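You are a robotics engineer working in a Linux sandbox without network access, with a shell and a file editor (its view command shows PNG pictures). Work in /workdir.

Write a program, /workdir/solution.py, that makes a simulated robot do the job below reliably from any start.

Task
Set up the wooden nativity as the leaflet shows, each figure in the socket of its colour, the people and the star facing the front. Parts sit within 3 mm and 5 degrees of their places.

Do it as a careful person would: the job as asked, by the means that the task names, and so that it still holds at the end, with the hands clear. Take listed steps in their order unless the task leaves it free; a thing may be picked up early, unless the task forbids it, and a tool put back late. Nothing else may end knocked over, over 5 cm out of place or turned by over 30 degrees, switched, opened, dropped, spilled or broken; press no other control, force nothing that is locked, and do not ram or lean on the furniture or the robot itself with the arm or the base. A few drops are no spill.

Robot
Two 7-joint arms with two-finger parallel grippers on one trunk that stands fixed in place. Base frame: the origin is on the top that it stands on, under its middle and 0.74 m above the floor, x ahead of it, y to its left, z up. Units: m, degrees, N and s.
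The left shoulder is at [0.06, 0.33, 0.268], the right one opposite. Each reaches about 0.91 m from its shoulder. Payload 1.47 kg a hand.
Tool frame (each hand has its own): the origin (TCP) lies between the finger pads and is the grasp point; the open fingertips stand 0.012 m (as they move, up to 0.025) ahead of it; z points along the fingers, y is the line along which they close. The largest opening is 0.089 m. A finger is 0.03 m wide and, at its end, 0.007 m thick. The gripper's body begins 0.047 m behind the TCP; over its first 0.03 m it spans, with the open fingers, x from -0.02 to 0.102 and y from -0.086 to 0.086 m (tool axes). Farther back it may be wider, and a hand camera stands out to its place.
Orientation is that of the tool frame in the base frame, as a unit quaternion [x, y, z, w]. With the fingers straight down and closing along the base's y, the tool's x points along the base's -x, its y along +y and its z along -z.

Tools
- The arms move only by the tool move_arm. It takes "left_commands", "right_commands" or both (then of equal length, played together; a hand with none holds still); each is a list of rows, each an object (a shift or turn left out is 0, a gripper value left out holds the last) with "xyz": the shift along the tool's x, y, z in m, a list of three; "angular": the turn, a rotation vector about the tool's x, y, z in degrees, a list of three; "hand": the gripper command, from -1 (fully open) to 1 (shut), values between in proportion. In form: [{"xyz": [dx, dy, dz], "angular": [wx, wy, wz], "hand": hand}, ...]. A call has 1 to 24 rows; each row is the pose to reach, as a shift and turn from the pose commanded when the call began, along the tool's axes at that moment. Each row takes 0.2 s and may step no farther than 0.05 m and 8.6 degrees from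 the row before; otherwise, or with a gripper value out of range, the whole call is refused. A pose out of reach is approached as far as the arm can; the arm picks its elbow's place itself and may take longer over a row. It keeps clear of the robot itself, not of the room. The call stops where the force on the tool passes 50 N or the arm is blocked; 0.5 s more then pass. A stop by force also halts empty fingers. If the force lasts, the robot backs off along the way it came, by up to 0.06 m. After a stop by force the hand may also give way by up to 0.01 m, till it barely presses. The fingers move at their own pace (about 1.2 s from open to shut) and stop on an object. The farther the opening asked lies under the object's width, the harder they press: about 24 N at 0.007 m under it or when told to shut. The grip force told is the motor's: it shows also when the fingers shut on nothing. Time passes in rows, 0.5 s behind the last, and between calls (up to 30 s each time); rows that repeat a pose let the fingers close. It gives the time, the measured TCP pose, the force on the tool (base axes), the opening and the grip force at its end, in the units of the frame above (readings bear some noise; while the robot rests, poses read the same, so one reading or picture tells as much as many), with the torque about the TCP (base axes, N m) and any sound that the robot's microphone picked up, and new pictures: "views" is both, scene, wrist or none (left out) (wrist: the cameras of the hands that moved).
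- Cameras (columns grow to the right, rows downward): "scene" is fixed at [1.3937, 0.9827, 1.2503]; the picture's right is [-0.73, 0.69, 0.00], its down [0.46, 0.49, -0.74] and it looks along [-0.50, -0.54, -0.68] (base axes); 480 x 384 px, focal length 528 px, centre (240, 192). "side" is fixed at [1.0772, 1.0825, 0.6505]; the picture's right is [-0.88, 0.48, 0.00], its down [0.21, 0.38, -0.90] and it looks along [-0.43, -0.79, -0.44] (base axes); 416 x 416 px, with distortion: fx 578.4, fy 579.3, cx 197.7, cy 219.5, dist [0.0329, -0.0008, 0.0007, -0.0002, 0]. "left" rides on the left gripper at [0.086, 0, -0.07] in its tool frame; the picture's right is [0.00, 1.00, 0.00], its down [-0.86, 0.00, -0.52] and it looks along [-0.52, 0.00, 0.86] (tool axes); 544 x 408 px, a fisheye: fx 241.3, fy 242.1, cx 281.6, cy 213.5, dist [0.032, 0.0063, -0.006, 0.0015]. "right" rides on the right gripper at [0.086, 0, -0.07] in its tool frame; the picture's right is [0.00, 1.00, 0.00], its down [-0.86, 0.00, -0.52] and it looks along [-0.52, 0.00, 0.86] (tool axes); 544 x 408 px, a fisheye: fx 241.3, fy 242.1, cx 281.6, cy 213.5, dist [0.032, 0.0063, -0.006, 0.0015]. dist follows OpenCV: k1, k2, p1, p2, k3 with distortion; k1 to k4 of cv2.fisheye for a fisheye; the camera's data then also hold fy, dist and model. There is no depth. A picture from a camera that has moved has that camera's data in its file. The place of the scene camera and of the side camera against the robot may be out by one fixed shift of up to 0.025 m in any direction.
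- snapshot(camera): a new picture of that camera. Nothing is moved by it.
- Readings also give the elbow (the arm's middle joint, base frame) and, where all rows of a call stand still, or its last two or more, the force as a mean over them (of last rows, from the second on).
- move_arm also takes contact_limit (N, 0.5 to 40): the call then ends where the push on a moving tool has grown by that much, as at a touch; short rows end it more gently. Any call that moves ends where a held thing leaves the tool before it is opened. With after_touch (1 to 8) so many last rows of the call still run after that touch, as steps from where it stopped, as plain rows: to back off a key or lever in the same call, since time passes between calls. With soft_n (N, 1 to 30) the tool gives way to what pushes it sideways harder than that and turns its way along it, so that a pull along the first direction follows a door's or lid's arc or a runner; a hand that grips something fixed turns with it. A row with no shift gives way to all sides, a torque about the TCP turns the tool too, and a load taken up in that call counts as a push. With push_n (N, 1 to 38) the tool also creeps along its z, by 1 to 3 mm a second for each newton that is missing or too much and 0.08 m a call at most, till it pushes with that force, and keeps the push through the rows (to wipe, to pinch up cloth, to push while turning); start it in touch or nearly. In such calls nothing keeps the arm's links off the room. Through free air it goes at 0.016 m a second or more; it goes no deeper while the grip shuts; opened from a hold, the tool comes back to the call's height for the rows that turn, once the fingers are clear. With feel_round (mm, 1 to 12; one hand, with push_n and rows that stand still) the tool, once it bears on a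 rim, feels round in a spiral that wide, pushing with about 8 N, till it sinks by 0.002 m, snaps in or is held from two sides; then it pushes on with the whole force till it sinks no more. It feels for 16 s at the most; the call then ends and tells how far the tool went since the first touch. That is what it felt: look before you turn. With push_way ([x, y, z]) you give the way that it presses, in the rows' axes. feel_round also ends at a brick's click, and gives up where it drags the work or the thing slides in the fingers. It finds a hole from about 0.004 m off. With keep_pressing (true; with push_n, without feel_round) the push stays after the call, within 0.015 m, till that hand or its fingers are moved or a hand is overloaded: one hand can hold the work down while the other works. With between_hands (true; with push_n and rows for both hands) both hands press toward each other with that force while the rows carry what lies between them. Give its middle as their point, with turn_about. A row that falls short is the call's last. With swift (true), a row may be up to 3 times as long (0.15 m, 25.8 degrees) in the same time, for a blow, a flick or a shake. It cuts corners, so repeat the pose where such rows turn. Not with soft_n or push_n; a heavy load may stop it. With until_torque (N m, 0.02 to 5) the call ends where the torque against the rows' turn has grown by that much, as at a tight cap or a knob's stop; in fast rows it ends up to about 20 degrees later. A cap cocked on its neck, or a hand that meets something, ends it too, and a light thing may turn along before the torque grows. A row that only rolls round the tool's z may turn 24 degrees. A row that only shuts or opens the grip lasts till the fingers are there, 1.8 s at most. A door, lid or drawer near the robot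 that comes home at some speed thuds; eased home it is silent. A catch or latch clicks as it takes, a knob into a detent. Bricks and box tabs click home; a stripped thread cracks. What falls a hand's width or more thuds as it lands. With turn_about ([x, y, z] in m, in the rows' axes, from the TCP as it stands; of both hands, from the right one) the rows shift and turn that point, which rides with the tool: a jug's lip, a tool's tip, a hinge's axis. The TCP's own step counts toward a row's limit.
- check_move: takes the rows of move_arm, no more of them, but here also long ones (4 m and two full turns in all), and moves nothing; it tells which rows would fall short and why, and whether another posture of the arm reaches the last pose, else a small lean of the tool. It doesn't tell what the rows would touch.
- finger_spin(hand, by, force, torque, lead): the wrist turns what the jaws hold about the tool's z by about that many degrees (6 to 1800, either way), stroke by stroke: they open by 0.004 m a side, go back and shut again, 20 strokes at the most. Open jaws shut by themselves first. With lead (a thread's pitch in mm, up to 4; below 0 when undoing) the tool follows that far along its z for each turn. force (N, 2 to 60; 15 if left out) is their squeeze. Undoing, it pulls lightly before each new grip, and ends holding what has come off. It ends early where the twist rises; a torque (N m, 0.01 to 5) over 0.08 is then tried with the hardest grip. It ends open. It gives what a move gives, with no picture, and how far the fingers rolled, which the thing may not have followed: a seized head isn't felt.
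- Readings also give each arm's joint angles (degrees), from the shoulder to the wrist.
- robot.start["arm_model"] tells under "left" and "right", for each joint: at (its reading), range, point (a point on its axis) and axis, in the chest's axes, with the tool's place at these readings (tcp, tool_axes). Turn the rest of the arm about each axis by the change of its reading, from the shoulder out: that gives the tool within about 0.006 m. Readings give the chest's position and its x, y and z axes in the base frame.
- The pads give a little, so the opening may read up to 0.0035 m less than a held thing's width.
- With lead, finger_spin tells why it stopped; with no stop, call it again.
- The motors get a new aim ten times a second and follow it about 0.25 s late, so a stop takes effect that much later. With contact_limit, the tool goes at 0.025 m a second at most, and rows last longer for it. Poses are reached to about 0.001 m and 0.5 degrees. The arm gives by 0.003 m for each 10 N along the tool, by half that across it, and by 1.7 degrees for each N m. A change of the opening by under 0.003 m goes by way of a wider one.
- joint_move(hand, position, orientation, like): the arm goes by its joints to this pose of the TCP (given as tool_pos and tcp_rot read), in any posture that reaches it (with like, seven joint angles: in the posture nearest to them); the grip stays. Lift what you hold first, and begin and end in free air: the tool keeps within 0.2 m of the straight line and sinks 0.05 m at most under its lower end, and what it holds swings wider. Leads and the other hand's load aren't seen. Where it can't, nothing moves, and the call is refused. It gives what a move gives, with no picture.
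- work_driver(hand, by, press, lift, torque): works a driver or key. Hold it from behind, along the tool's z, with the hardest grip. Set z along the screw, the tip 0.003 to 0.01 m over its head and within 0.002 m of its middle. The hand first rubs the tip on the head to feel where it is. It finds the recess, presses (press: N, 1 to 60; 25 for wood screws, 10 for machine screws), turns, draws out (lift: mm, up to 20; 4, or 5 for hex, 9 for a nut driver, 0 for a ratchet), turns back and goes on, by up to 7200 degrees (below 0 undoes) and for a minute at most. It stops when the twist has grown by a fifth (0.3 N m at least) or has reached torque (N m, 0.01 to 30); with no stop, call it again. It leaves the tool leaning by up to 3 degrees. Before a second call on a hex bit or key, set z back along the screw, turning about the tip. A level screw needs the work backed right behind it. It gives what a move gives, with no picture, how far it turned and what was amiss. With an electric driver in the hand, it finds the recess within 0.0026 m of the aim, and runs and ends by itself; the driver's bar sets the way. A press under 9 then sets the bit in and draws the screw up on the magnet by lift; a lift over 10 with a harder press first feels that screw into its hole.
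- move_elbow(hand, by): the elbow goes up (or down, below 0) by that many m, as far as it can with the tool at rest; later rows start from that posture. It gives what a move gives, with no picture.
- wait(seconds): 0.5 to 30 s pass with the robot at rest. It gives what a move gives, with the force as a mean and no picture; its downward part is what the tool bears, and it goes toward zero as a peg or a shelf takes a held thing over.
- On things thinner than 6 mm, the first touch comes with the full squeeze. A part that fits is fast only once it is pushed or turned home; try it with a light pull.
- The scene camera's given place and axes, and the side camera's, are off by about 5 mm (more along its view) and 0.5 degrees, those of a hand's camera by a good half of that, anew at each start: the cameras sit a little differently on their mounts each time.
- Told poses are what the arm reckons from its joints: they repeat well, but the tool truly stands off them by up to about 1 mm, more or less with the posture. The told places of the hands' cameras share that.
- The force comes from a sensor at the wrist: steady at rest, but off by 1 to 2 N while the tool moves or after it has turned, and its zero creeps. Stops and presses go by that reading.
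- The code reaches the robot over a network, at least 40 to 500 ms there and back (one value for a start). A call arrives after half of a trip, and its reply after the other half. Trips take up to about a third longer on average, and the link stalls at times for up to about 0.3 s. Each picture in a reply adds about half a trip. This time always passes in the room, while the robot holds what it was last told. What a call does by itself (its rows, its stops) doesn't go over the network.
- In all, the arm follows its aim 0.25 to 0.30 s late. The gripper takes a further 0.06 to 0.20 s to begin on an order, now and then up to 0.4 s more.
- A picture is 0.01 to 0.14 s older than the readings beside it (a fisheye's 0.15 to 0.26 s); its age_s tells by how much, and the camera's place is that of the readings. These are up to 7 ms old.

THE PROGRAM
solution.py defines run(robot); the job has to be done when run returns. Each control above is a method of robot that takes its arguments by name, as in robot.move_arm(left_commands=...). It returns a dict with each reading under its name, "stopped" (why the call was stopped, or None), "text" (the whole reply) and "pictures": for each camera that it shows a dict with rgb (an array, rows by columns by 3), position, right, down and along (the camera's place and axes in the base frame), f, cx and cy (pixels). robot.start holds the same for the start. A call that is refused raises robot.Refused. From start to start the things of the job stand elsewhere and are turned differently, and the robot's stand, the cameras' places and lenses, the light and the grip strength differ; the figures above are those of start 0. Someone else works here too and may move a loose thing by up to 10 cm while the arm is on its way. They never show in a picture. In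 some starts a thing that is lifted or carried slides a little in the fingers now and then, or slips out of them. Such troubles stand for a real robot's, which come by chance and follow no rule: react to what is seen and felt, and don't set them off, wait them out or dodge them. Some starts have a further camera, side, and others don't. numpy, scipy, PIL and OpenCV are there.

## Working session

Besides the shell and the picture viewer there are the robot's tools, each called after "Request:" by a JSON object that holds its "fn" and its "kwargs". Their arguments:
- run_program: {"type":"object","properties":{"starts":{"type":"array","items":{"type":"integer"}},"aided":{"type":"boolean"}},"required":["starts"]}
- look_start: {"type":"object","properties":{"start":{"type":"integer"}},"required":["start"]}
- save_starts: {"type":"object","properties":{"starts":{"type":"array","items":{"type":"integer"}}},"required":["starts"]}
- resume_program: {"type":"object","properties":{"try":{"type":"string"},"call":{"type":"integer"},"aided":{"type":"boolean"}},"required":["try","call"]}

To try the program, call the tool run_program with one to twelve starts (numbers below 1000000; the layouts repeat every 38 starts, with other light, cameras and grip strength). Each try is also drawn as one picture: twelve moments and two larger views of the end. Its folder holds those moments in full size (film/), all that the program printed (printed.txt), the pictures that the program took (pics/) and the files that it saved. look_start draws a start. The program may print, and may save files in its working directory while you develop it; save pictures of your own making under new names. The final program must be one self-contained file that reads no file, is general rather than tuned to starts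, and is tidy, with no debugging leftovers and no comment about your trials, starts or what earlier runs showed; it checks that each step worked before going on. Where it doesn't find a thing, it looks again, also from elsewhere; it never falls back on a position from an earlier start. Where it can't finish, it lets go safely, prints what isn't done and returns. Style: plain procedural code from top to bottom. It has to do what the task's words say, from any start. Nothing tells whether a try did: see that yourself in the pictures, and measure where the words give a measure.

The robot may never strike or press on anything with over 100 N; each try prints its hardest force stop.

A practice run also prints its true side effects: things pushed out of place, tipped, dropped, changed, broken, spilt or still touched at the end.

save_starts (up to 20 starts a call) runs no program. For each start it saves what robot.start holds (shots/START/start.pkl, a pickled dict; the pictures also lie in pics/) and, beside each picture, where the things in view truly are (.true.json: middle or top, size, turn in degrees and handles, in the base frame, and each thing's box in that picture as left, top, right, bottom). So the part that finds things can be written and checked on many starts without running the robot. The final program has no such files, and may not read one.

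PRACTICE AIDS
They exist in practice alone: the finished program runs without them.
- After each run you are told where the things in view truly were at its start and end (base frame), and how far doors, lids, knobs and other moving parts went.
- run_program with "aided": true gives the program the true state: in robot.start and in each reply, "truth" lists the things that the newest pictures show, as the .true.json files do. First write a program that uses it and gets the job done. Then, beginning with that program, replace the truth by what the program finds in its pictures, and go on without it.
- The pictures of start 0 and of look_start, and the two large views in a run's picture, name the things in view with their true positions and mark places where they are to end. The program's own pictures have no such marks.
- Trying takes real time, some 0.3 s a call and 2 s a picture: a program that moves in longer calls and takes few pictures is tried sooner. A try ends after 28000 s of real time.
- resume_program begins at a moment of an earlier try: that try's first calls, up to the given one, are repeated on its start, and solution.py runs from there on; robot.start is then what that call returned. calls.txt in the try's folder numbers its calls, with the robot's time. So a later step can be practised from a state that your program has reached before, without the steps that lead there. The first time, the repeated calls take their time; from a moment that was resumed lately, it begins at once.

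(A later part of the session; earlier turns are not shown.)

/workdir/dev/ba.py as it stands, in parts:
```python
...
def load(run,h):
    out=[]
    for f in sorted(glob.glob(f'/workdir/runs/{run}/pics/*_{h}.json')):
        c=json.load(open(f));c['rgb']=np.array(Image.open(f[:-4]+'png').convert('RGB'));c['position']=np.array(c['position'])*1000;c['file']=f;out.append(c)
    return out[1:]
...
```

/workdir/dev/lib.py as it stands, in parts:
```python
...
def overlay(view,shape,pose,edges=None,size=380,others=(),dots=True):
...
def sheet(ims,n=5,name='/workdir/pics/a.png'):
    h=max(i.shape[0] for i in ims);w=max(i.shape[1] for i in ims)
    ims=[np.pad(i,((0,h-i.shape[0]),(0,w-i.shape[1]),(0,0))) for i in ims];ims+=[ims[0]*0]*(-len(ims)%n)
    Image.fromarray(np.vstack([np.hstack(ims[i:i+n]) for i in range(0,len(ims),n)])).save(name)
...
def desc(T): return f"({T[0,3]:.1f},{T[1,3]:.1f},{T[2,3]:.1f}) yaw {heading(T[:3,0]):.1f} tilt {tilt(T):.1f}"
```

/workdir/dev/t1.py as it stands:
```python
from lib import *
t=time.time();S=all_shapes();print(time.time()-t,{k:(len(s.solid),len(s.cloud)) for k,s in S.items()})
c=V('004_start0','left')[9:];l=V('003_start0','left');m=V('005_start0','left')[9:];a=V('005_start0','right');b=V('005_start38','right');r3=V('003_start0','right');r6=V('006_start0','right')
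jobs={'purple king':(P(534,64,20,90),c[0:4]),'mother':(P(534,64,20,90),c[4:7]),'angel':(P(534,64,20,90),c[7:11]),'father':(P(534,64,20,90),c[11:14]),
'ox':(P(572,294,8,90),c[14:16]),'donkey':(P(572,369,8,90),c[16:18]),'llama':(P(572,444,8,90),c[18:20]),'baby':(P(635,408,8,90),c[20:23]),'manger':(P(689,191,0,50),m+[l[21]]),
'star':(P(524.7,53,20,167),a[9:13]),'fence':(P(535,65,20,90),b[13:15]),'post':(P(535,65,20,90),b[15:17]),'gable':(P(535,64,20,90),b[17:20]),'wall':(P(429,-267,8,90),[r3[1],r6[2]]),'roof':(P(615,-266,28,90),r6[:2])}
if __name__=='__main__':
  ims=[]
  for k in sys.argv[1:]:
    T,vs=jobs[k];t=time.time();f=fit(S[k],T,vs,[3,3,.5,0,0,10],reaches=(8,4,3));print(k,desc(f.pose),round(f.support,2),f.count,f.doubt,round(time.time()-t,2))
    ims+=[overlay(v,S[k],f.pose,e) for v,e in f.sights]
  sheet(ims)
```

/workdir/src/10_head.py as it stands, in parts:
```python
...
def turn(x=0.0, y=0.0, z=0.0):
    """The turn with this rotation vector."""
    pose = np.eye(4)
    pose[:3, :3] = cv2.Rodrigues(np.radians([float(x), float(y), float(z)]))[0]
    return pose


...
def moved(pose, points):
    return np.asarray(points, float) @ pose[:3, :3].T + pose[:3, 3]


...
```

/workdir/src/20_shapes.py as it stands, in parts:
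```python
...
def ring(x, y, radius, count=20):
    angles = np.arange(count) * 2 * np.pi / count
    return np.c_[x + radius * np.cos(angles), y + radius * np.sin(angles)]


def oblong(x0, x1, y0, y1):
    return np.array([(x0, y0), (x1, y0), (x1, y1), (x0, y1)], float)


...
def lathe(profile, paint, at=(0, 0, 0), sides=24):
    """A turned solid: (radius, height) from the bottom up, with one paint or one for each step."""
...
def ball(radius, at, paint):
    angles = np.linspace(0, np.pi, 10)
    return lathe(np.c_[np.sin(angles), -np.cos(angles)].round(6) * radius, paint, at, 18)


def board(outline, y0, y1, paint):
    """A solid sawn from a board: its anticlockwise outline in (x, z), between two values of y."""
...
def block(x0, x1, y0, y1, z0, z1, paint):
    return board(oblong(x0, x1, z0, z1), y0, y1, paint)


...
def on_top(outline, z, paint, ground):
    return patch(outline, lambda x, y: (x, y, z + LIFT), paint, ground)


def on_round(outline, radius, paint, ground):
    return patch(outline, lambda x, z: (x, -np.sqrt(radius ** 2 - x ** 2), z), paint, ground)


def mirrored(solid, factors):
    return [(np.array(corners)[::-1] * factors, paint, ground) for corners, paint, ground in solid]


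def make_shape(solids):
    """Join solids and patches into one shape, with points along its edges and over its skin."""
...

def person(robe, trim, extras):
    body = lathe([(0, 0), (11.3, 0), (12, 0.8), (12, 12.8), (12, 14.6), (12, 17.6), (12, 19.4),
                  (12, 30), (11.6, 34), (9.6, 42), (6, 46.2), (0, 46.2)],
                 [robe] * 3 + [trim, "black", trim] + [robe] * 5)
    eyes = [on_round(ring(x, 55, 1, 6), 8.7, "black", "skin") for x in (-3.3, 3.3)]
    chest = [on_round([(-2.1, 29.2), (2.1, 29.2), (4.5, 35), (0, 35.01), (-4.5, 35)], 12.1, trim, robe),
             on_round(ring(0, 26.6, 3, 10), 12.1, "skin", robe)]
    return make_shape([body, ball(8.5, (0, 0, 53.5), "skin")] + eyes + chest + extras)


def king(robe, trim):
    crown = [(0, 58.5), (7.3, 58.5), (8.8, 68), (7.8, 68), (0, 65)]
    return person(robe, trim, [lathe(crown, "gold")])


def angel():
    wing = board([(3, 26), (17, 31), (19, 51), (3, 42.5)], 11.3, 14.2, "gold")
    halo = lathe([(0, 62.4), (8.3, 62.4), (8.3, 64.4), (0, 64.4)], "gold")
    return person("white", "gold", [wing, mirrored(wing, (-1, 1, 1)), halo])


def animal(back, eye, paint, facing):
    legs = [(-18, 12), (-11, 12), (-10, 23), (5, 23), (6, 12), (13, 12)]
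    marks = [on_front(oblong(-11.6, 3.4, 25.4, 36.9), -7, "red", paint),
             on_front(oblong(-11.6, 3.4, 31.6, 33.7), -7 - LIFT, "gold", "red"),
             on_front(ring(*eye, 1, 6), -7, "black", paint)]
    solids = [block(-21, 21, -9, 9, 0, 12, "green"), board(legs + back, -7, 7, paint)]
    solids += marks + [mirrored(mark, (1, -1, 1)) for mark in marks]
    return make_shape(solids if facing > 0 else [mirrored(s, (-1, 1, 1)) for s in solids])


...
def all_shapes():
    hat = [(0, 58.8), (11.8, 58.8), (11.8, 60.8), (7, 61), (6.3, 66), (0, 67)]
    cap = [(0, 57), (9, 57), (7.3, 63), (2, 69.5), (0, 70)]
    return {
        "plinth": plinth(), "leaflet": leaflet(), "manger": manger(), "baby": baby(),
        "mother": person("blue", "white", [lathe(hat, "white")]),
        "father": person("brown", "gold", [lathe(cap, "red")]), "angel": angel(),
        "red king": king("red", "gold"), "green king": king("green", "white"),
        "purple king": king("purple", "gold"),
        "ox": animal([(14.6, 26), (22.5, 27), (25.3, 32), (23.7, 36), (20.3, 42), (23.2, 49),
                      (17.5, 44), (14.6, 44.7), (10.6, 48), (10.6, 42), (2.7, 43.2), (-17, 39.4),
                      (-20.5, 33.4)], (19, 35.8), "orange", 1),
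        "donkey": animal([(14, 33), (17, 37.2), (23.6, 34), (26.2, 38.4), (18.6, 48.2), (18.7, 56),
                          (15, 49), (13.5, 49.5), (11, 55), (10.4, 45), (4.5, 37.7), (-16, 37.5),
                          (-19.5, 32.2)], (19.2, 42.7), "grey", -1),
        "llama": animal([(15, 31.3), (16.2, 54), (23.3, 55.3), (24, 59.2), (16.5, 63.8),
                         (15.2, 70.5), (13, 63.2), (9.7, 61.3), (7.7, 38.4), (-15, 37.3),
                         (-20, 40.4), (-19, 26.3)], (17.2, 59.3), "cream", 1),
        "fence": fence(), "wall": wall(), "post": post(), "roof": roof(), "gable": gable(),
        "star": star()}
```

```bash
cd /workdir; cat dev/base0.py; cat dev/ba.py; cat tr.py; tail -40 solution.py; python3 -c "
import pickle;d=pickle.load(open('shots/0/start.pkl','rb'));print(d.keys());import json;print(json.dumps(d['arm_model']))"
```

```text
import numpy as np, cv2, pickle, os
from scipy.spatial.transform import Rotation as Rot
S={}
def rot(yaw,pitch=0,roll=0):
    return (Rot.from_euler('z',yaw,degrees=True)*Rot.from_euler('x',180,degrees=True)*Rot.from_euler('y',pitch,degrees=True)*Rot.from_euler('x',roll,degrees=True)).as_matrix()
def meas(r,h): return np.array(r[h+'_tool_pos']),Rot.from_quat(r[h+'_tcp_rot']).as_matrix()
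def init(robot):
    S['robot']=robot;S['r']=robot.start;S['pics']=[]
    for h in('left','right'):
        S[h]=dict(zip('pR',meas(robot.start,h)));S[h]['a']=np.array([-180. if h=='left' else 180.,0,0])
def go(h,p,a=None,hand=None,step=0.04,**kw):
    s=S[h];p=np.array(p,float);a=s['a'] if a is None else np.array(list(a)+[0]*(3-len(a)),float)
    n=int(max(1,np.ceil(np.linalg.norm(p-s['p'])/step),np.ceil(np.abs(a-s['a']).sum()/7.5)))
    way=[(s['p']+(p-s['p'])*i/n,rot(*(s['a']+(a-s['a'])*i/n))) for i in range(1,n+1)]
    for k in range(0,n,24):
        rows=[{'xyz':(s['R'].T@(q-s['p'])).tolist(),'angular':Rot.from_matrix(s['R'].T@R).as_rotvec(degrees=True).tolist()} for q,R in way[k:k+24]]
        if hand is not None:
            for w in rows:w['hand']=hand
        r=S['r']=S['robot'].move_arm(**{h+'_commands':rows},**kw)
        s['p'],s['R']=way[k:k+24][-1]
        if r['stopped']:
            print('STOP',r['text']);s['p'],s['R']=meas(r,h);break
    s['a']=a
    m,R=meas(r,h)
    if np.abs(m-p).max()>0.002: print(h,p,a,'err',np.round((m-p)*1000,1),np.round(Rot.from_matrix(R@rot(*a).T).as_rotvec(degrees=True),2),r[h+'_joint angles'],r['time'])
    return r
def snap(h,tag=""):
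    r=S['robot'].snapshot(camera=h);S["pics"].append((h,r["pictures"][h],{k:v for k,v in S["r"].items() if k!="pictures"},tag,r.get("truth")));return r
def save(): pickle.dump(S['pics'],open('pics.pkl','wb'))
import sys;sys.path.insert(0,'/workdir')
from cam import *
import pickle,json,glob
from scipy.spatial.transform import Rotation as Rot
from scipy.optimize import least_squares
from scipy.ndimage import map_coordinates,gaussian_filter,gaussian_filter1d
from PIL import Image
def load(run,h):
    out=[]
    for f in sorted(glob.glob(f'/workdir/runs/{run}/pics/*_{h}.json')):
        c=json.load(open(f));c['rgb']=np.array(Image.open(f[:-4]+'png').convert('RGB'));c['position']=np.array(c['position'])*1000;c['file']=f;out.append(c)
    return out[1:]
def corr(c,d):
    R=cam_R(c);c=dict(c);c['position']=c['position']+R@d[:3];R=R@Rot.from_rotvec(d[3:],degrees=True).as_matrix()
    c['right'],c['down'],c['along']=R.T;return c
H=np.array([[0,78,80.4,4.4],[-121,78,28.4,4.4],[121,78,28.4,4.4],[0,32,12.2,19.2],[-121,22,21,9.3],[121,22,21,9.3],[-118,-56,21,9.3],[0,0,160,95],
[-41,40,12.3,0],[41,40,12.3,0],[-72,8,8.3,0],[72,8,8.3,0],[-48,-56,12.3,0],[40,-56,12.3,0],[85,-56,12.3,0],[130,-56,12.3,0]],float)
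def pts(H):
    P=[];N=[]
    for i,(x,y,a,b) in enumerate(H):
        if i>=8:
            t=np.arange(24)*np.pi/12;n=np.c_[np.cos(t),np.sin(t)];P+=list([x,y]+a*n);N+=list(n)
        else:
            for s in(-1,1):
                for t in np.linspace(-.7,.7,6):
                    P+=[[x+s*a,y+t*b],[x+t*a,y+s*b]];N+=[[s,0],[0,s]]
    return np.c_[P,np.full(len(P),20.)],np.c_[N,np.zeros(len(P))]
def world(P,q): return P@Rot.from_euler('z',q[2],degrees=True).as_matrix().T+[q[0],q[1],0]
def solve(cs,free):
    x=np.r_[np.zeros(6),513,65,90,np.zeros(H.size),np.zeros(len(cs)*3)]
    for rng in (12,8,4,3,2):
        obs=[]
        P,N=pts(H+x[9:9+H.size].reshape(H.shape))
        for i,c in enumerate(cs):
            cc=corr(c,x[:6]);cc['position']=cc['position']+x[9+H.size:].reshape(-1,3)[i]
            T=np.cross(N,[0,0,1]);u=project(cc,world(P,x[6:9]));t=project(cc,world(P+T*.1,x[6:9]))-u;t/=np.linalg.norm(t,axis=1)[:,None];n=t[:,::-1]*[1,-1]
            s=np.arange(-rng-2,rng+2.01,.1);q=u[:,None]+n[:,None]*s[None,:,None]-.5
            pr=np.stack([map_coordinates((c['rgb'][...,k]/255.)**GAM*255,[q[...,1],q[...,0]],order=1) for k in range(3)],-1)
            g=np.linalg.norm(gaussian_filter1d(pr,7,axis=1,order=1),axis=2)[:,20:-20]*10;k=g.argmax(1)
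            ok=(g.max(1)>10)&(k>0)&(k<g.shape[1]-1)&(u[:,1]<245)&(u[:,1]>10)&(np.hypot(u[:,0]-281,u[:,1]-213)<255)
            obs.append((ok,u+n*s[20:-20][k][:,None],n))
        def res(x):
            P,_=pts(H+x[9:9+H.size].reshape(H.shape));W=world(P,x[6:9]);r=[]
            for i,(c,(ok,m,n)) in enumerate(zip(cs,obs)):
                cc=corr(c,x[:6]);cc['position']=cc['position']+x[9+H.size:].reshape(-1,3)[i]
                r.append(((project(cc,W[ok])-m[ok])*n[ok]).sum(1))
            w=np.full(H.shape,.3 if free and rng<5 else 100);w[7]=100
            return np.r_[np.concatenate(r),x[9:9+H.size]*w.ravel(),x[9+H.size:]*(1 if rng<5 else 30)]
        def rr(x):
            r=res(x);n=len(r)-H.size-3*len(cs);r[:n]=np.sign(r[:n])*np.sqrt(np.log1p((r[:n]/(rng/5))**2))*(rng/5);return r
        o=least_squares(rr,x,max_nfev=12);x=o.x
    print('med res',np.median(np.abs(res(x))).round(3),'d',x[:6].round(2),'pl',x[6:9].round(2));print(x[9+H.size:].reshape(-1,3).round(2).tolist())
    return x
if __name__=='__main__':
    GAM=1;np.set_printoptions(suppress=True,linewidth=200);D={};G=[]
    for run,h in(('004_start0','left'),('005_start38','left'),('005_start0','right'),('005_start38','right')):
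        x=solve(load(run,h)[:6],1);D[run[4:],h]=x[:6];G.append(H+x[9:9+H.size].reshape(H.shape))
    print(np.c_[np.mean(G,0),np.std(G,0)].round(2));pickle.dump(D,open('dev/cal.pkl','wb'))
import json,glob,pickle,sys
def truth(s):
    out={}
    for f in sorted(glob.glob(f'shots/{s}/pics/*.true.json')):
        j=json.load(open(f))
        for t in j['things']:
            out[(t['name'],tuple(t.get('centre',t.get('top',[]))))]=t
    return list(out.values())
if __name__=='__main__':
  for s in map(int,sys.argv[1:]):
    d=pickle.load(open(f'shots/{s}/start.pkl','rb'))
    print('---',s,d['left_tool_pos'],d['right_tool_pos'],d['chest position'])
    for t in sorted(truth(s),key=lambda t:t['name']): print({k:v for k,v in t.items() if k!='box'}.values())
    S['robot']=robot;S['r']=robot.start;S['pics']=[]
    for h in('left','right'):
        S[h]=dict(zip('pR',meas(robot.start,h)));S[h]['a']=np.array([-180. if h=='left' else 180.,0,0])
def go(h,p,a=None,hand=None,step=0.04,**kw):
    s=S[h];p=np.array(p,float);a=s['a'] if a is None else np.array(list(a)+[0]*(3-len(a)),float)
    n=int(max(1,np.ceil(np.linalg.norm(p-s['p'])/step),np.ceil(np.abs(a-s['a']).sum()/7.5)))
    way=[(s['p']+(p-s['p'])*i/n,rot(*(s['a']+(a-s['a'])*i/n))) for i in range(1,n+1)]
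    for k in range(0,n,24):
        rows=[{'xyz':(s['R'].T@(q-s['p'])).tolist(),'angular':Rot.from_matrix(s['R'].T@R).as_rotvec(degrees=True).tolist()} for q,R in way[k:k+24]]
        if hand is not None:
            for w in rows:w['hand']=hand
        r=S['r']=S['robot'].move_arm(**{h+'_commands':rows},**kw)
        s['p'],s['R']=way[k:k+24][-1]
        if r['stopped']:
            print('STOP',r['text']);s['p'],s['R']=meas(r,h);break
    s['a']=a
    m,R=meas(r,h)
    if np.abs(m-p).max()>0.002: print(h,p,a,'err',np.round((m-p)*1000,1),np.round(Rot.from_matrix(R@rot(*a).T).as_rotvec(degrees=True),2),r[h+'_joint angles'],r['time'])
    return r
def snap(h,tag=""):
    r=S['robot'].snapshot(camera=h);S["pics"].append((h,r["pictures"][h],{k:v for k,v in S["r"].items() if k!="pictures"},tag,r.get("truth")));return r
def save(): pickle.dump(S['pics'],open('pics.pkl','wb'))
def W(w): return 1-2*w/0.0888
def jm(h,p,a,like=None):
    k={} if like is None else {'like':like}
    t=S['r']['time'];q=np.array(S['r'][h+'_joint angles'])
    r=S['r']=S['robot'].joint_move(hand=h,position=p,orientation=Rot.from_matrix(rot(*a)).as_quat().tolist(),**k)
    S[h].update(p=np.array(p),R=rot(*a),a=np.array(a,float));print('jm',round(r['time']-t,1),np.round(r[h+'_joint angles']-q),r['stopped'])
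def run(robot):
    init(robot)
    jm('left',[0.45,0.3,0.33],[0,0,0],[0,0,0,100,0,70,0])
    jm('right',[0.5,-0.3,0.3],[0,0,0],[0,0,0,100,0,70,0])
    jm('right',[0.6,-0.43,0.15],[-90,-25,0]);go('right',[0.6,-0.43,0.035]);snap('right','roof');go('right',[0.6,-0.43,0.2])
    jm('right',[0.55,-0.266,0.2],[0,0,0]);go('right',[0.55,-0.266,0.1],[0]);snap('right','roof');go('right',[0.52,-0.266,0.13],[0,-20]);snap('right','wall');go('right',[0.55,-0.266,0.25],[0])
    jm('right',[0.52,-0.06,0.15],[0,0,0],[0,0,0,100,0,70,0])
    jm('left',[0.52,0.10,0.31],[90,-59,0]);snap('left','hand')
    go('right',[0.52,-0.06,0.15],[-90]);snap('left','hand')
    go('right',[0.52,-0.06,0.15],[-90],hand=W(0.02));snap('left','hand')
    jm('left',[0.45,0.3,0.33],[0,0,0],[0,0,0,100,0,70,0])
    save()
dict_keys(['stopped', 'text', 'time', 'left_tool_pos', 'left_tcp_rot', 'left_wrist_force', 'left_torque', 'left_grip_width', 'left_finger_force', 'left_joint angles', 'left_elbow', 'right_tool_pos', 'right_tcp_rot', 'right_wrist_force', 'right_torque', 'right_grip_width', 'right_finger_force', 'right_joint angles', 'right_elbow', 'chest position', 'chest axes', 'pictures', 'arm_model'])
{"left": {"at": [79.55, -43.68, -57.26, 124.02, -35.72, 84.58, -144.84], "range": [[-175.0, 175.0], [-116.0, 118.0], [-175.0, 175.0], [-3.0, 181.0], [-175.0, 175.0], [-95.0, 178.0], [-175.0, 175.0]], "point": [[0.06, 0.33, 0.0], [0.06, 0.33, 0.0], [0.0233, 0.529, 0.2119], [0.0704, 0.5168, 0.2315], [0.3803, 0.3544, 0.2616], [0.3803, 0.3544, 0.2616], [0.4425, 0.3108, 0.1646]], "axis": [[0.0, 0.0, -1.0], [0.9834, 0.1814, 0.0], [0.1253, -0.6792, -0.7232], [0.4215, 0.6963, -0.581], [-0.8145, 0.5723, 0.095], [0.5749, 0.8182, 0.0002], [0.0003, -0.0005, 1.0]], "slides": [false, false, false, false, false, false, false], "tcp":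 [0.4424, 0.3108, 0.0148], "tool_axes": [[-1.0, -0.0011, 0.0003], [-0.0011, 1.0, 0.0005], [-0.0003, 0.0005, -1.0]]}, "right": {"at": [-40.44, 41.14, 59.7, 80.61, -35.49, 78.2, -159.9], "range": [[-175.0, 175.0], [-116.0, 118.0], [-175.0, 175.0], [-3.0, 181.0], [-175.0, 175.0], [-95.0, 178.0], [-175.0, 175.0]], "point": [[0.06, -0.33, 0.0], [0.06, -0.33, 0.0], [0.2067, -0.455, 0.2207], [0.2513, -0.4335, 0.2032], [0.5938, -0.3564, 0.1949], [0.5938, -0.3564, 0.1949], [0.6652, -0.3304, 0.0979]], "axis": [[0.0, 0.0, 1.0], [0.6486, 0.7611, 0.0], [0.5008, -0.4268, 0.753], [-0.1675, 0.8058, 0.5681], [0.9195, 0.3356, -0.2048], [-0.3429, 0.9394, -0.0003], [-0.0001, -0.0003, -1.0]], "slides": [false, false, false, false, false, false, false], "tcp": [0.6652, -0.3304, -0.0519], "tool_axes": [[-1.0, 0.0008, 0.0001], [0.0008, 1.0, -0.0003], [-0.0001, -0.0003, -1.0]]}}
```

View /workdir/start0/pics/000_scene.png

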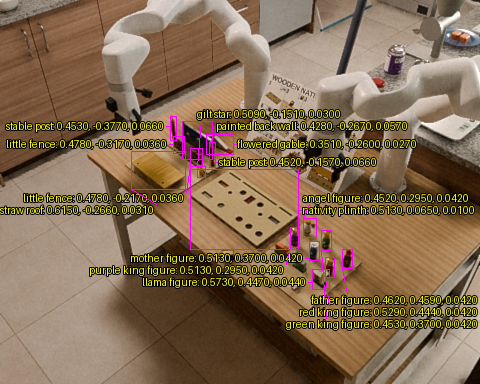

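```bash
cd /workdir/dev; python3 t1.py "purple king" mother angel father
```

```text
0.2816650867462158 {'plinth': (12, 735), 'leaflet': (12, 481), 'manger': (60, 131), 'baby': (544, 57), 'mother': (960, 200), 'father': (912, 175), 'angel': (888, 180), 'red king': (912, 179), 'green king': (912, 179), 'purple king': (912, 179), 'ox': (84, 218), 'donkey': (84, 220), 'llama': (80, 216), 'fence': (96, 280), 'wall': (12, 743), 'post': (576, 149), 'roof': (12, 347), 'gable': (176, 329), 'star': (228, 51)}
purple king (532.6,64.8,21.6) yaw 97.7 tilt 0.0 0.52 1089.85 [0.03 0.03 0.03 0.   0.   0.82] 0.05
mother (533.7,63.8,21.4) yaw 84.6 tilt 0.0 0.55 843.55 [0.03 0.04 0.03 0.   0.   0.7 ] 0.04
angel (534.6,64.4,20.2) yaw 90.0 tilt 0.0 0.5 1379.3 [0.03 0.03 0.03 0.   0.   0.14] 0.06
father (534.1,64.0,21.7) yaw 83.8 tilt 0.0 0.53 762.9999999999999 [0.04 0.04 0.04 0.   0.   0.8 ] 0.03
```

View /workdir/pics/a.png

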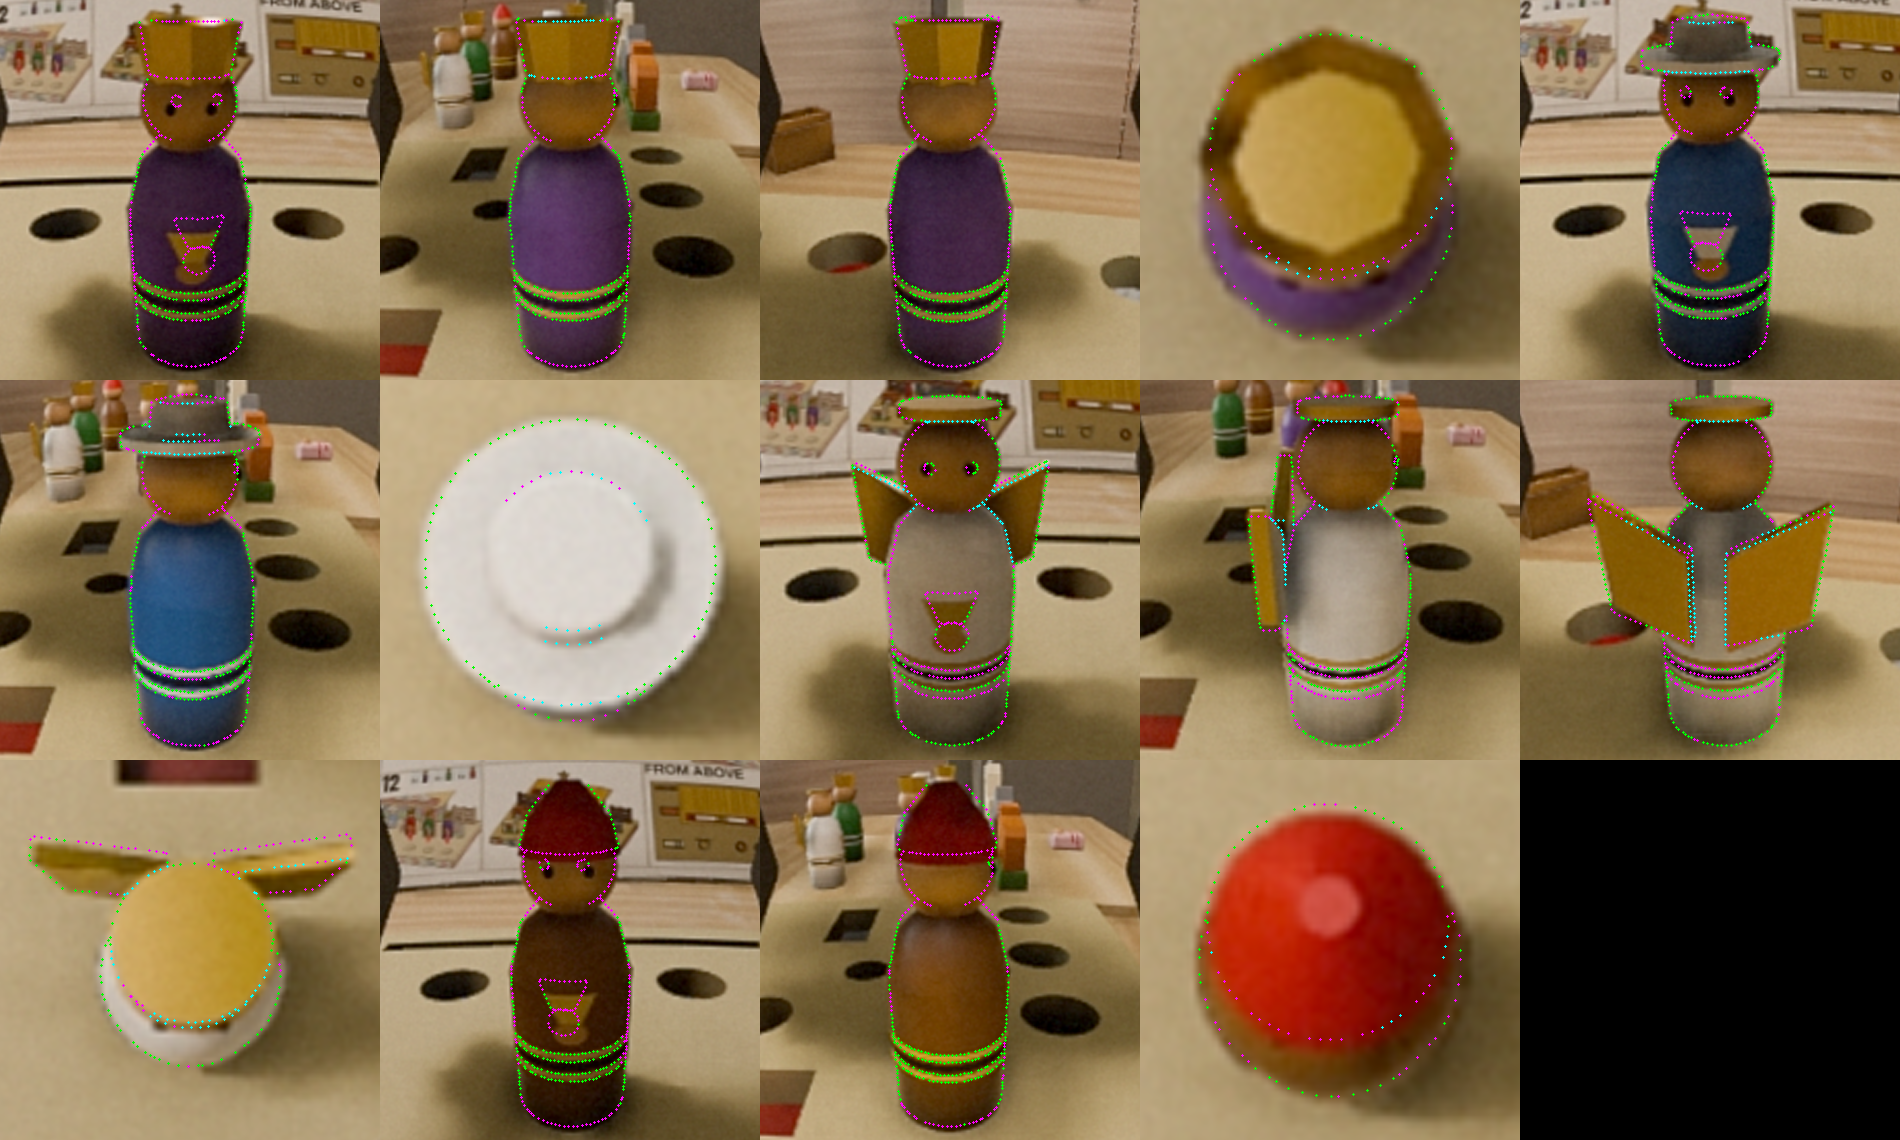

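```bash
cd /workdir/dev; cat > tune.py <<'E'
from t1 import *
def score(shapes,state):
    s=0
    for k,sh in shapes.items():
        T,vs=jobs[k];T=state.get(k,T)
        f=fit(sh,T,vs,[3,3,0,0,0,10],reaches=(3,) if k in state else (8,4,3));state.setdefault(k,f.pose);state['new'+k]=f
        s+=f.support
    return s/len(shapes)
def tune(build,p,steps=(.6,.3,.15)):
    state={};best=score(build(p),state);best=score(build(p),state)
    for st in steps:
        for k in p:
            for sg in(1,-1):
                n=0
                while n<4:
                    q=dict(p);q[k]=round(p[k]+sg*st,2)
                    try:s=score(build(q),state)
                    except Exception as e:s=0
                    if s>best+.001:
                        best=s;p=q;n+=1
                        for kk in build(p): state[kk]=state['new'+kk].pose
                    else:break
                if n:break
        print(round(best,3),p,flush=True)
    sh=build(p);score(sh,state);ims=[]
    for k in sh:
        f=state['new'+k];print(k,desc(f.pose),round(f.support,2));ims+=[overlay(v,sh[k],f.pose,e) for v,e in f.sights]
    sheet(ims)
E
cat > tp.py <<'E'
from tune import *
def build(p):
    g=Record(**p)
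    def person(robe,trim,extras):
        body = lathe([(0, 0), (g.r-.7, 0), (g.r, 0.8), (g.r, g.b0), (g.r, g.b1), (g.r, g.b2), (g.r, g.b3),
                  (g.r, g.s0), (g.r1, g.s1), (g.r2, g.s2), (0, g.s2)],[robe] * 3 + [trim, "black", trim] + [robe] * 5)
        eyes = [on_round(ring(x, g.ez, g.er, 6), g.hr+.2, "black", "skin") for x in (-g.ex, g.ex)]
        chest = [on_round([(-g.c0, g.cz0), (g.c0, g.cz0), (g.c1, g.cz1), (0, g.cz1+.01), (-g.c1, g.cz1)], g.r+.1, trim, robe),
             on_round(ring(0, g.hz, g.hh, 10), g.r+.1, "skin", robe)]
        return make_shape([body, ball(g.hr, (0, 0, g.z), "skin")] + eyes + chest + extras)
    wing = board([(g.w0, g.wz0), (g.w1, g.wz1), (g.w2, g.wz2), (g.w0, g.wz3)], g.wy0, g.wy1, "gold")
    halo = lathe([(0, g.h0), (g.har, g.h0), (g.har, g.h1), (0, g.h1)], "gold")
    crown = [(0, g.k0), (g.kr0, g.k0), (g.kr1, g.k1), (0, g.k1)]
    hat = [(0, g.m0), (g.mr, g.m0), (g.mr, g.m1), (g.mr1, g.m1), (g.mr2, g.m2), (0, g.m2)]
    cap = [(0, g.f0), (g.fr0, g.f0), (g.fr1, 63), (2, g.f1), (0, g.f1)]
    return {'purple king':person('purple','gold',[lathe(crown,'gold',sides=8)]),'mother':person('blue','white',[lathe(hat,'white')]),
     'father':person('brown','gold',[lathe(cap,'red')]),'angel':person('white','gold',[wing,mirrored(wing,(-1,1,1)),halo])}
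tune(build,dict(hr=9,z=53.5,b0=14.6,b1=16.3,b2=19.3,b3=21,r=12,s0=33,r1=9.6,s1=42,r2=6,s2=46.2,ez=55,er=1.1,ex=3.3,c0=2.1,cz0=28.8,c1=4.5,cz1=34.3,hz=26.6,hh=3,
w0=3,wz0=26,w1=17,wz1=31,w2=19,wz2=51,wz3=42.5,wy0=11,wy1=13.5,h0=62.4,h1=64.4,har=8.3,k0=58.5,kr0=7.5,kr1=9.2,k1=68,m0=59.5,mr=12,m1=61.5,mr1=7,mr2=6.3,m2=67,f0=57,fr0=9.2,fr1=7.3,f1=70))
E
time python3 tp.py
```

```text
0.24385404586791992 {'plinth': (12, 735), 'leaflet': (12, 481), 'manger': (60, 131), 'baby': (544, 57), 'mother': (960, 200), 'father': (912, 175), 'angel': (888, 180), 'red king': (912, 179), 'green king': (912, 179), 'purple king': (912, 179), 'ox': (84, 218), 'donkey': (84, 220), 'llama': (80, 216), 'fence': (96, 280), 'wall': (12, 743), 'post': (576, 149), 'roof': (12, 347), 'gable': (176, 329), 'star': (228, 51)}
0.699 {'hr': 9, 'z': 54.1, 'b0': 14.6, 'b1': 16.3, 'b2': 19.3, 'b3': 21, 'r': 12, 's0': 34.2, 'r1': 10.2, 's1': 42, 'r2': 6, 's2': 46.2, 'ez': 55, 'er': 1.1, 'ex': 3.3, 'c0': 2.7, 'cz0': 28.8, 'c1': 4.5, 'cz1': 33.7, 'hz': 26.0, 'hh': 3, 'w0': 3, 'wz0': 26, 'w1': 17, 'wz1': 31, 'w2': 19, 'wz2': 51, 'wz3': 42.5, 'wy0': 11, 'wy1': 13.5, 'h0': 62.4, 'h1': 65.0, 'har': 8.3, 'k0': 58.5, 'kr0': 7.5, 'kr1': 9.8, 'k1': 68, 'm0': 60.1, 'mr': 12, 'm1': 62.1, 'mr1': 7, 'mr2': 6.3, 'm2': 67, 'f0': 57, 'fr0': 9.2, 'fr1': 7.9, 'f1': 70}
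0.701 {'hr': 9, 'z': 54.1, 'b0': 14.6, 'b1': 16.3, 'b2': 19.3, 'b3': 21, 'r': 12, 's0': 34.2, 'r1': 10.2, 's1': 42, 'r2': 6, 's2': 46.2, 'ez': 55.3, 'er': 1.1, 'ex': 3.3, 'c0': 2.4, 'cz0': 28.8, 'c1': 4.5, 'cz1': 33.7, 'hz': 26.0, 'hh': 3, 'w0': 3, 'wz0': 26, 'w1': 17, 'wz1': 31, 'w2': 19, 'wz2': 51, 'wz3': 42.5, 'wy0': 11, 'wy1': 13.5, 'h0': 62.4, 'h1': 65.0, 'har': 8.3, 'k0': 58.5, 'kr0': 7.5, 'kr1': 9.8, 'k1': 68, 'm0': 60.1, 'mr': 12, 'm1': 62.1, 'mr1': 7, 'mr2': 6.3, 'm2': 67, 'f0': 57, 'fr0': 9.2, 'fr1': 7.9, 'f1': 70}
0.711 {'hr': 9, 'z': 54.1, 'b0': 14.6, 'b1': 16.15, 'b2': 19.3, 'b3': 21, 'r': 12.15, 's0': 34.2, 'r1': 10.05, 's1': 42, 'r2': 6, 's2': 46.35, 'ez': 55.3, 'er': 1.1, 'ex': 3.3, 'c0': 2.4, 'cz0': 28.8, 'c1': 4.5, 'cz1': 33.7, 'hz': 26.0, 'hh': 3, 'w0': 3, 'wz0': 26, 'w1': 17, 'wz1': 31, 'w2': 19, 'wz2': 51, 'wz3': 42.5, 'wy0': 11, 'wy1': 13.5, 'h0': 62.4, 'h1': 65.0, 'har': 8.3, 'k0': 58.5, 'kr0': 7.5, 'kr1': 9.8, 'k1': 68, 'm0': 60.1, 'mr': 12, 'm1': 62.1, 'mr1': 7, 'mr2': 6.3, 'm2': 67, 'f0': 57, 'fr0': 9.2, 'fr1': 7.9, 'f1': 70}
purple king (532.6,64.7,20.0) yaw 92.0 tilt 0.0 0.74
mother (533.7,63.7,20.0) yaw 88.8 tilt 0.0 0.76
father (534.0,64.1,20.0) yaw 89.4 tilt 0.0 0.74
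angel (534.3,64.3,20.0) yaw 89.3 tilt 0.0 0.6
real	0m42.019s
user	1m18.421s
sys	0m0.307s
```

View /workdir/pics/a.png

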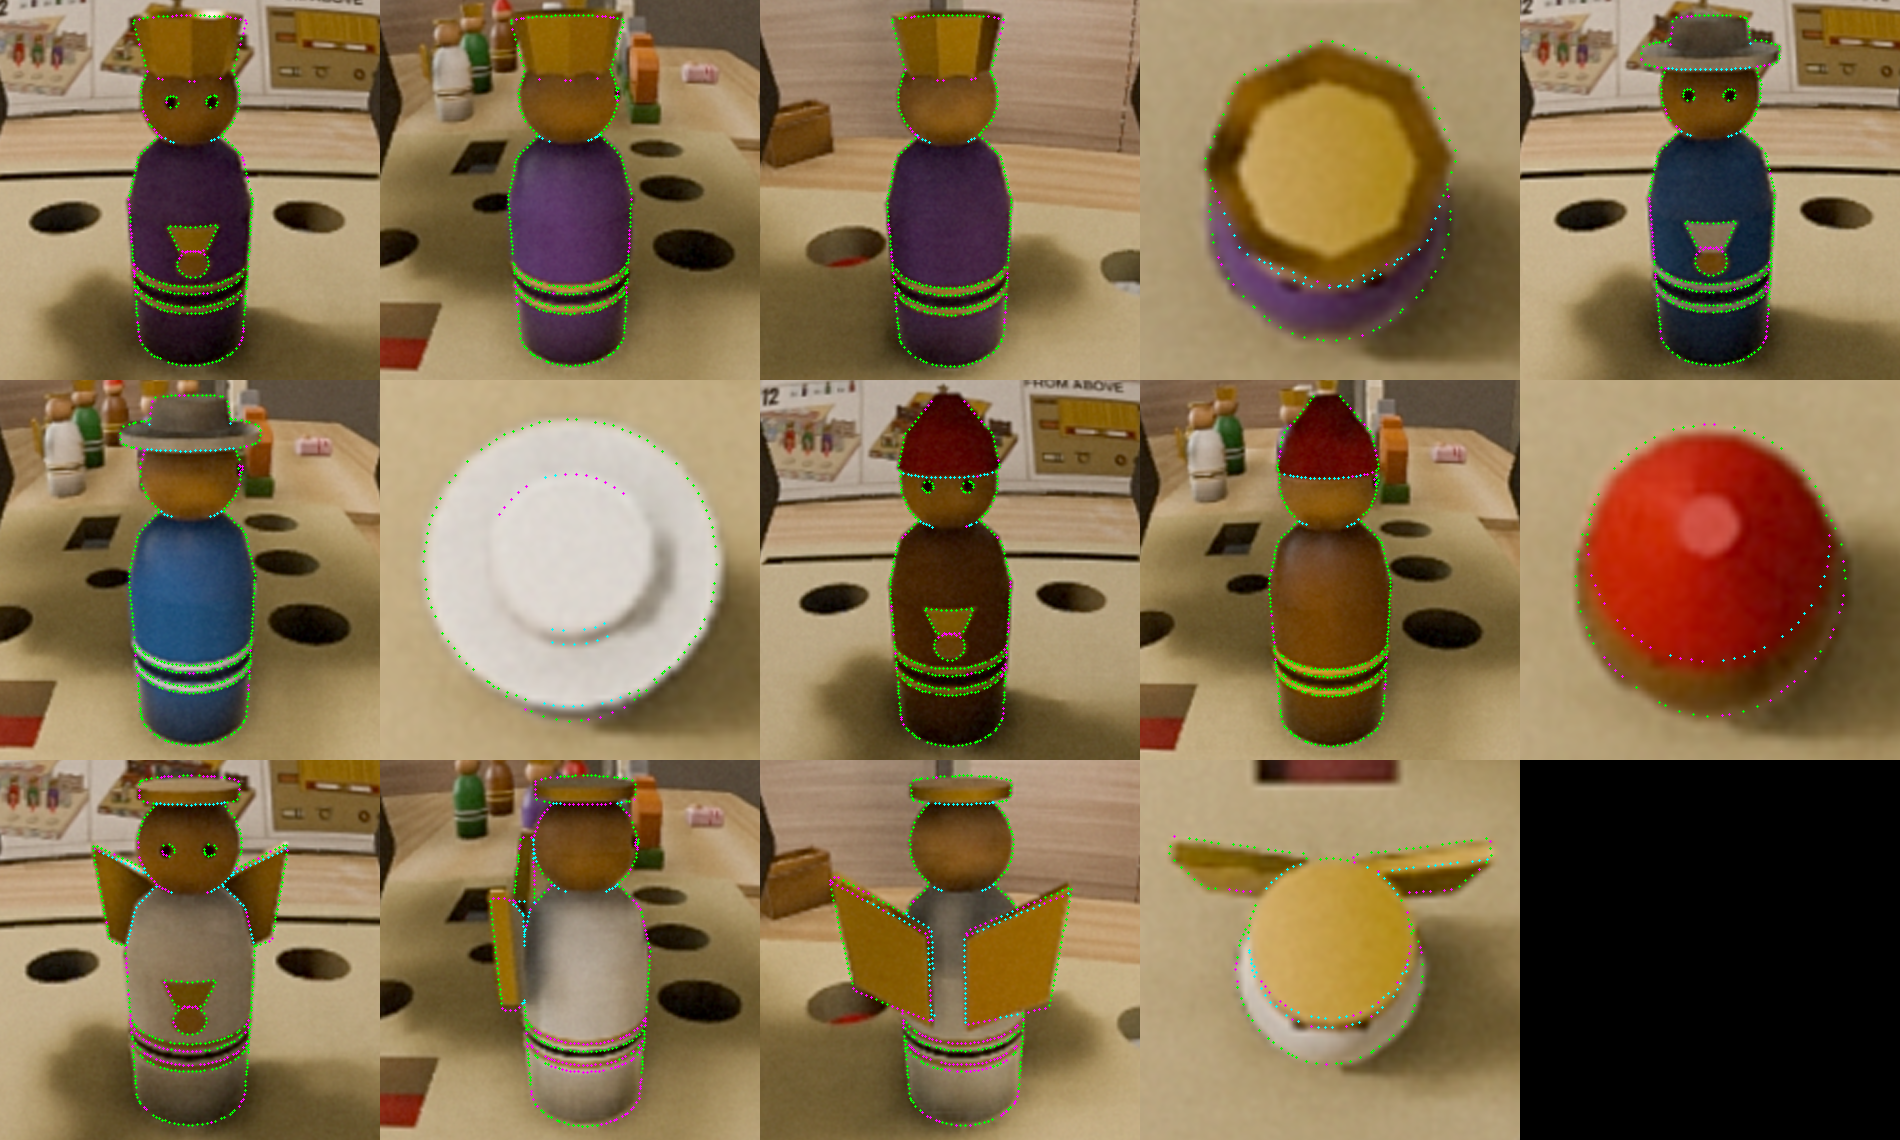

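```bash
cd /workdir; python3 - <<'E'
import re
f='src/20_shapes.py';s=open(f).read()
a=s.index('def person(');b=s.index('def animal(')
s=s[:a]+'''def person(robe, trim, extras):
    body = lathe([(0, 0), (11.4, 0), (12.1, 0.8), (12.1, 14.6), (12.1, 16.2), (12.1, 19.3),
                  (12.1, 21), (12.1, 34.2), (10, 42), (6, 46.3), (0, 46.3)],
                 [robe] * 3 + [trim, "black", trim] + [robe] * 4)
    eyes = [on_round(ring(x, 55.3, 1.1, 6), 9.2, "black", "skin") for x in (-3.3, 3.3)]
    bib = [(0, 23), (2.1, 23.9), (3, 26), (2.3, 28.4), (4.5, 33.7), (0, 33.71)]
    bib += [(-x, z) for x, z in bib[-2:0:-1]]
    return make_shape([body, ball(9, (0, 0, 54), "skin"), on_round(bib, 12.3, "skin", robe)]
                      + eyes + extras)


def king(robe, trim):
    crown = [(0, 58.5), (7.5, 58.5), (9.8, 68), (0, 68)]
    return person(robe, trim, [lathe(crown, "gold", sides=8)])


def angel():
    wing = board([(3, 26), (17, 31), (19, 51), (3, 42.5)], 11, 13.5, "gold")
    halo = lathe([(0, 62.5), (8.3, 62.5), (8.3, 64.8), (0, 64.8)], "gold")
    return person("white", "gold", [wing, mirrored(wing, (-1, 1, 1)), halo])


'''+s[b:]
s=s.replace("hat = [(0, 58.8), (11.8, 58.8), (11.8, 60.8), (7, 61), (6.3, 66), (0, 67)]","hat = [(0, 60), (12, 60), (12, 62), (7, 62), (6.3, 67), (0, 67)]")
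s=s.replace("cap = [(0, 57), (9, 57), (7.3, 63), (2, 69.5), (0, 70)]","cap = [(0, 57), (9.2, 57), (7.9, 63), (2, 70), (0, 70)]")
open(f,'w').write(s)
E
cd dev; export OMP_NUM_THREADS=1 OPENBLAS_NUM_THREADS=1; sed -i '1i import os;os.environ["OPENBLAS_NUM_THREADS"]="1"' lib.py; sed -i 's/^t=time.time();S=all_shapes();print.*/S=all_shapes()/' t1.py
cat > tq.py <<'E'
from tune import *
def build(p):
    g=Record(**p)
    rims = [block(x, x + g.t, -19, 19, g.hay, g.mh, "brown") for x in (-12, 12-g.t)]
    rims += [block(-12+g.t, 12-g.t, y, y + g.u, g.hay, g.mh, "brown") for y in (-19, 19-g.u)]
    man=make_shape(rims + [block(-12, 12, -19, 19, 0, g.hay, "brown"), on_top(oblong(-12+g.t, 12-g.t, -19+g.u, 19-g.u), g.hay, "hay", "brown")])
    quarter = np.linspace(0, np.pi / 2, 4)
    profile = [(g.r * np.sin(a), g.r - g.r * np.cos(a)) for a in quarter]
    profile += [(radius, g.bh - z) for radius, z in profile[::-1]]
    profile = [(0, 0)] + [(max(radius, 0.1), z) for radius, z in profile] + [(0, g.bh)]
    bundle = []
    for corners, paint, _ in lathe(profile, "pink", sides=16):
        corners = moved(turn(z=11.25), corners)
        bundle.append((corners + np.sign(corners.round(6)) * (g.bx-g.r, g.by-g.r, 0), paint, None))
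    bands = [on_top(oblong(-5, 5, y - g.bw, y + g.bw), g.bh, "red", "pink") for y in (g.y0, g.y1)]
    bab=make_shape([bundle, ball(g.hr, (0, g.hy, g.hz), "skin"),on_top(ring(0,g.hy,g.pr),g.bh,'skin','pink')] + bands)
    solids = [block(-28, 28, -4, 4, 0, g.f0, "brown")]
    solids += [block(x, x + g.fw, -g.ft, g.ft, g.f0, g.fh, "brown") for x in (-g.fx, -g.fw/2, g.fx-g.fw)]
    solids += [block(x, x + g.fx-1.5*g.fw, -g.rt, g.rt, z, z + g.rh, "brown") for x in (-g.fx+g.fw, g.fw/2) for z in (g.z0, g.z1)]
    return {'manger':man,'baby':bab,'fence':make_shape(solids)}
tune(build,dict(t=3,u=3,hay=23,mh=29,r=4,bh=16,bx=8,by=15,bw=.6,y0=-3,y1=-8,hr=5.5,hy=8,hz=13,pr=4.7,f0=17.5,fw=7,ft=4,fh=56,fx=28,rt=3,rh=7,z0=27,z1=44),(1,.5,.25))
E
time python3 tq.py
```

```text
0.609 {'t': 3, 'u': 3, 'hay': 24, 'mh': 29, 'r': 4, 'bh': 15, 'bx': 8, 'by': 15, 'bw': 0.6, 'y0': -3, 'y1': -8, 'hr': 6.5, 'hy': 7, 'hz': 12, 'pr': 4.7, 'f0': 17.5, 'fw': 8, 'ft': 4, 'fh': 55, 'fx': 28, 'rt': 6, 'rh': 7, 'z0': 27, 'z1': 44}
0.624 {'t': 3, 'u': 3, 'hay': 24, 'mh': 29, 'r': 4, 'bh': 14.5, 'bx': 8, 'by': 15, 'bw': 0.6, 'y0': -3, 'y1': -8, 'hr': 6.5, 'hy': 7.5, 'hz': 12, 'pr': 4.7, 'f0': 17.5, 'fw': 8, 'ft': 4, 'fh': 55, 'fx': 28, 'rt': 5.5, 'rh': 7.5, 'z0': 27, 'z1': 44}
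0.638 {'t': 2.75, 'u': 3, 'hay': 24, 'mh': 29, 'r': 3.75, 'bh': 14.5, 'bx': 8, 'by': 14.75, 'bw': 0.6, 'y0': -3, 'y1': -8, 'hr': 6.5, 'hy': 8.0, 'hz': 12, 'pr': 4.7, 'f0': 17.5, 'fw': 8, 'ft': 3.75, 'fh': 55, 'fx': 28, 'rt': 5.5, 'rh': 7.5, 'z0': 27, 'z1': 43.75}
manger (689.1,190.0,-0.0) yaw 49.7 tilt 0.0 0.58
baby (634.4,408.0,8.0) yaw 90.1 tilt 0.0 0.71
fence (534.7,64.2,20.0) yaw 90.6 tilt 0.0 0.62
real	0m11.509s
user	0m11.067s
sys	0m0.317s
```

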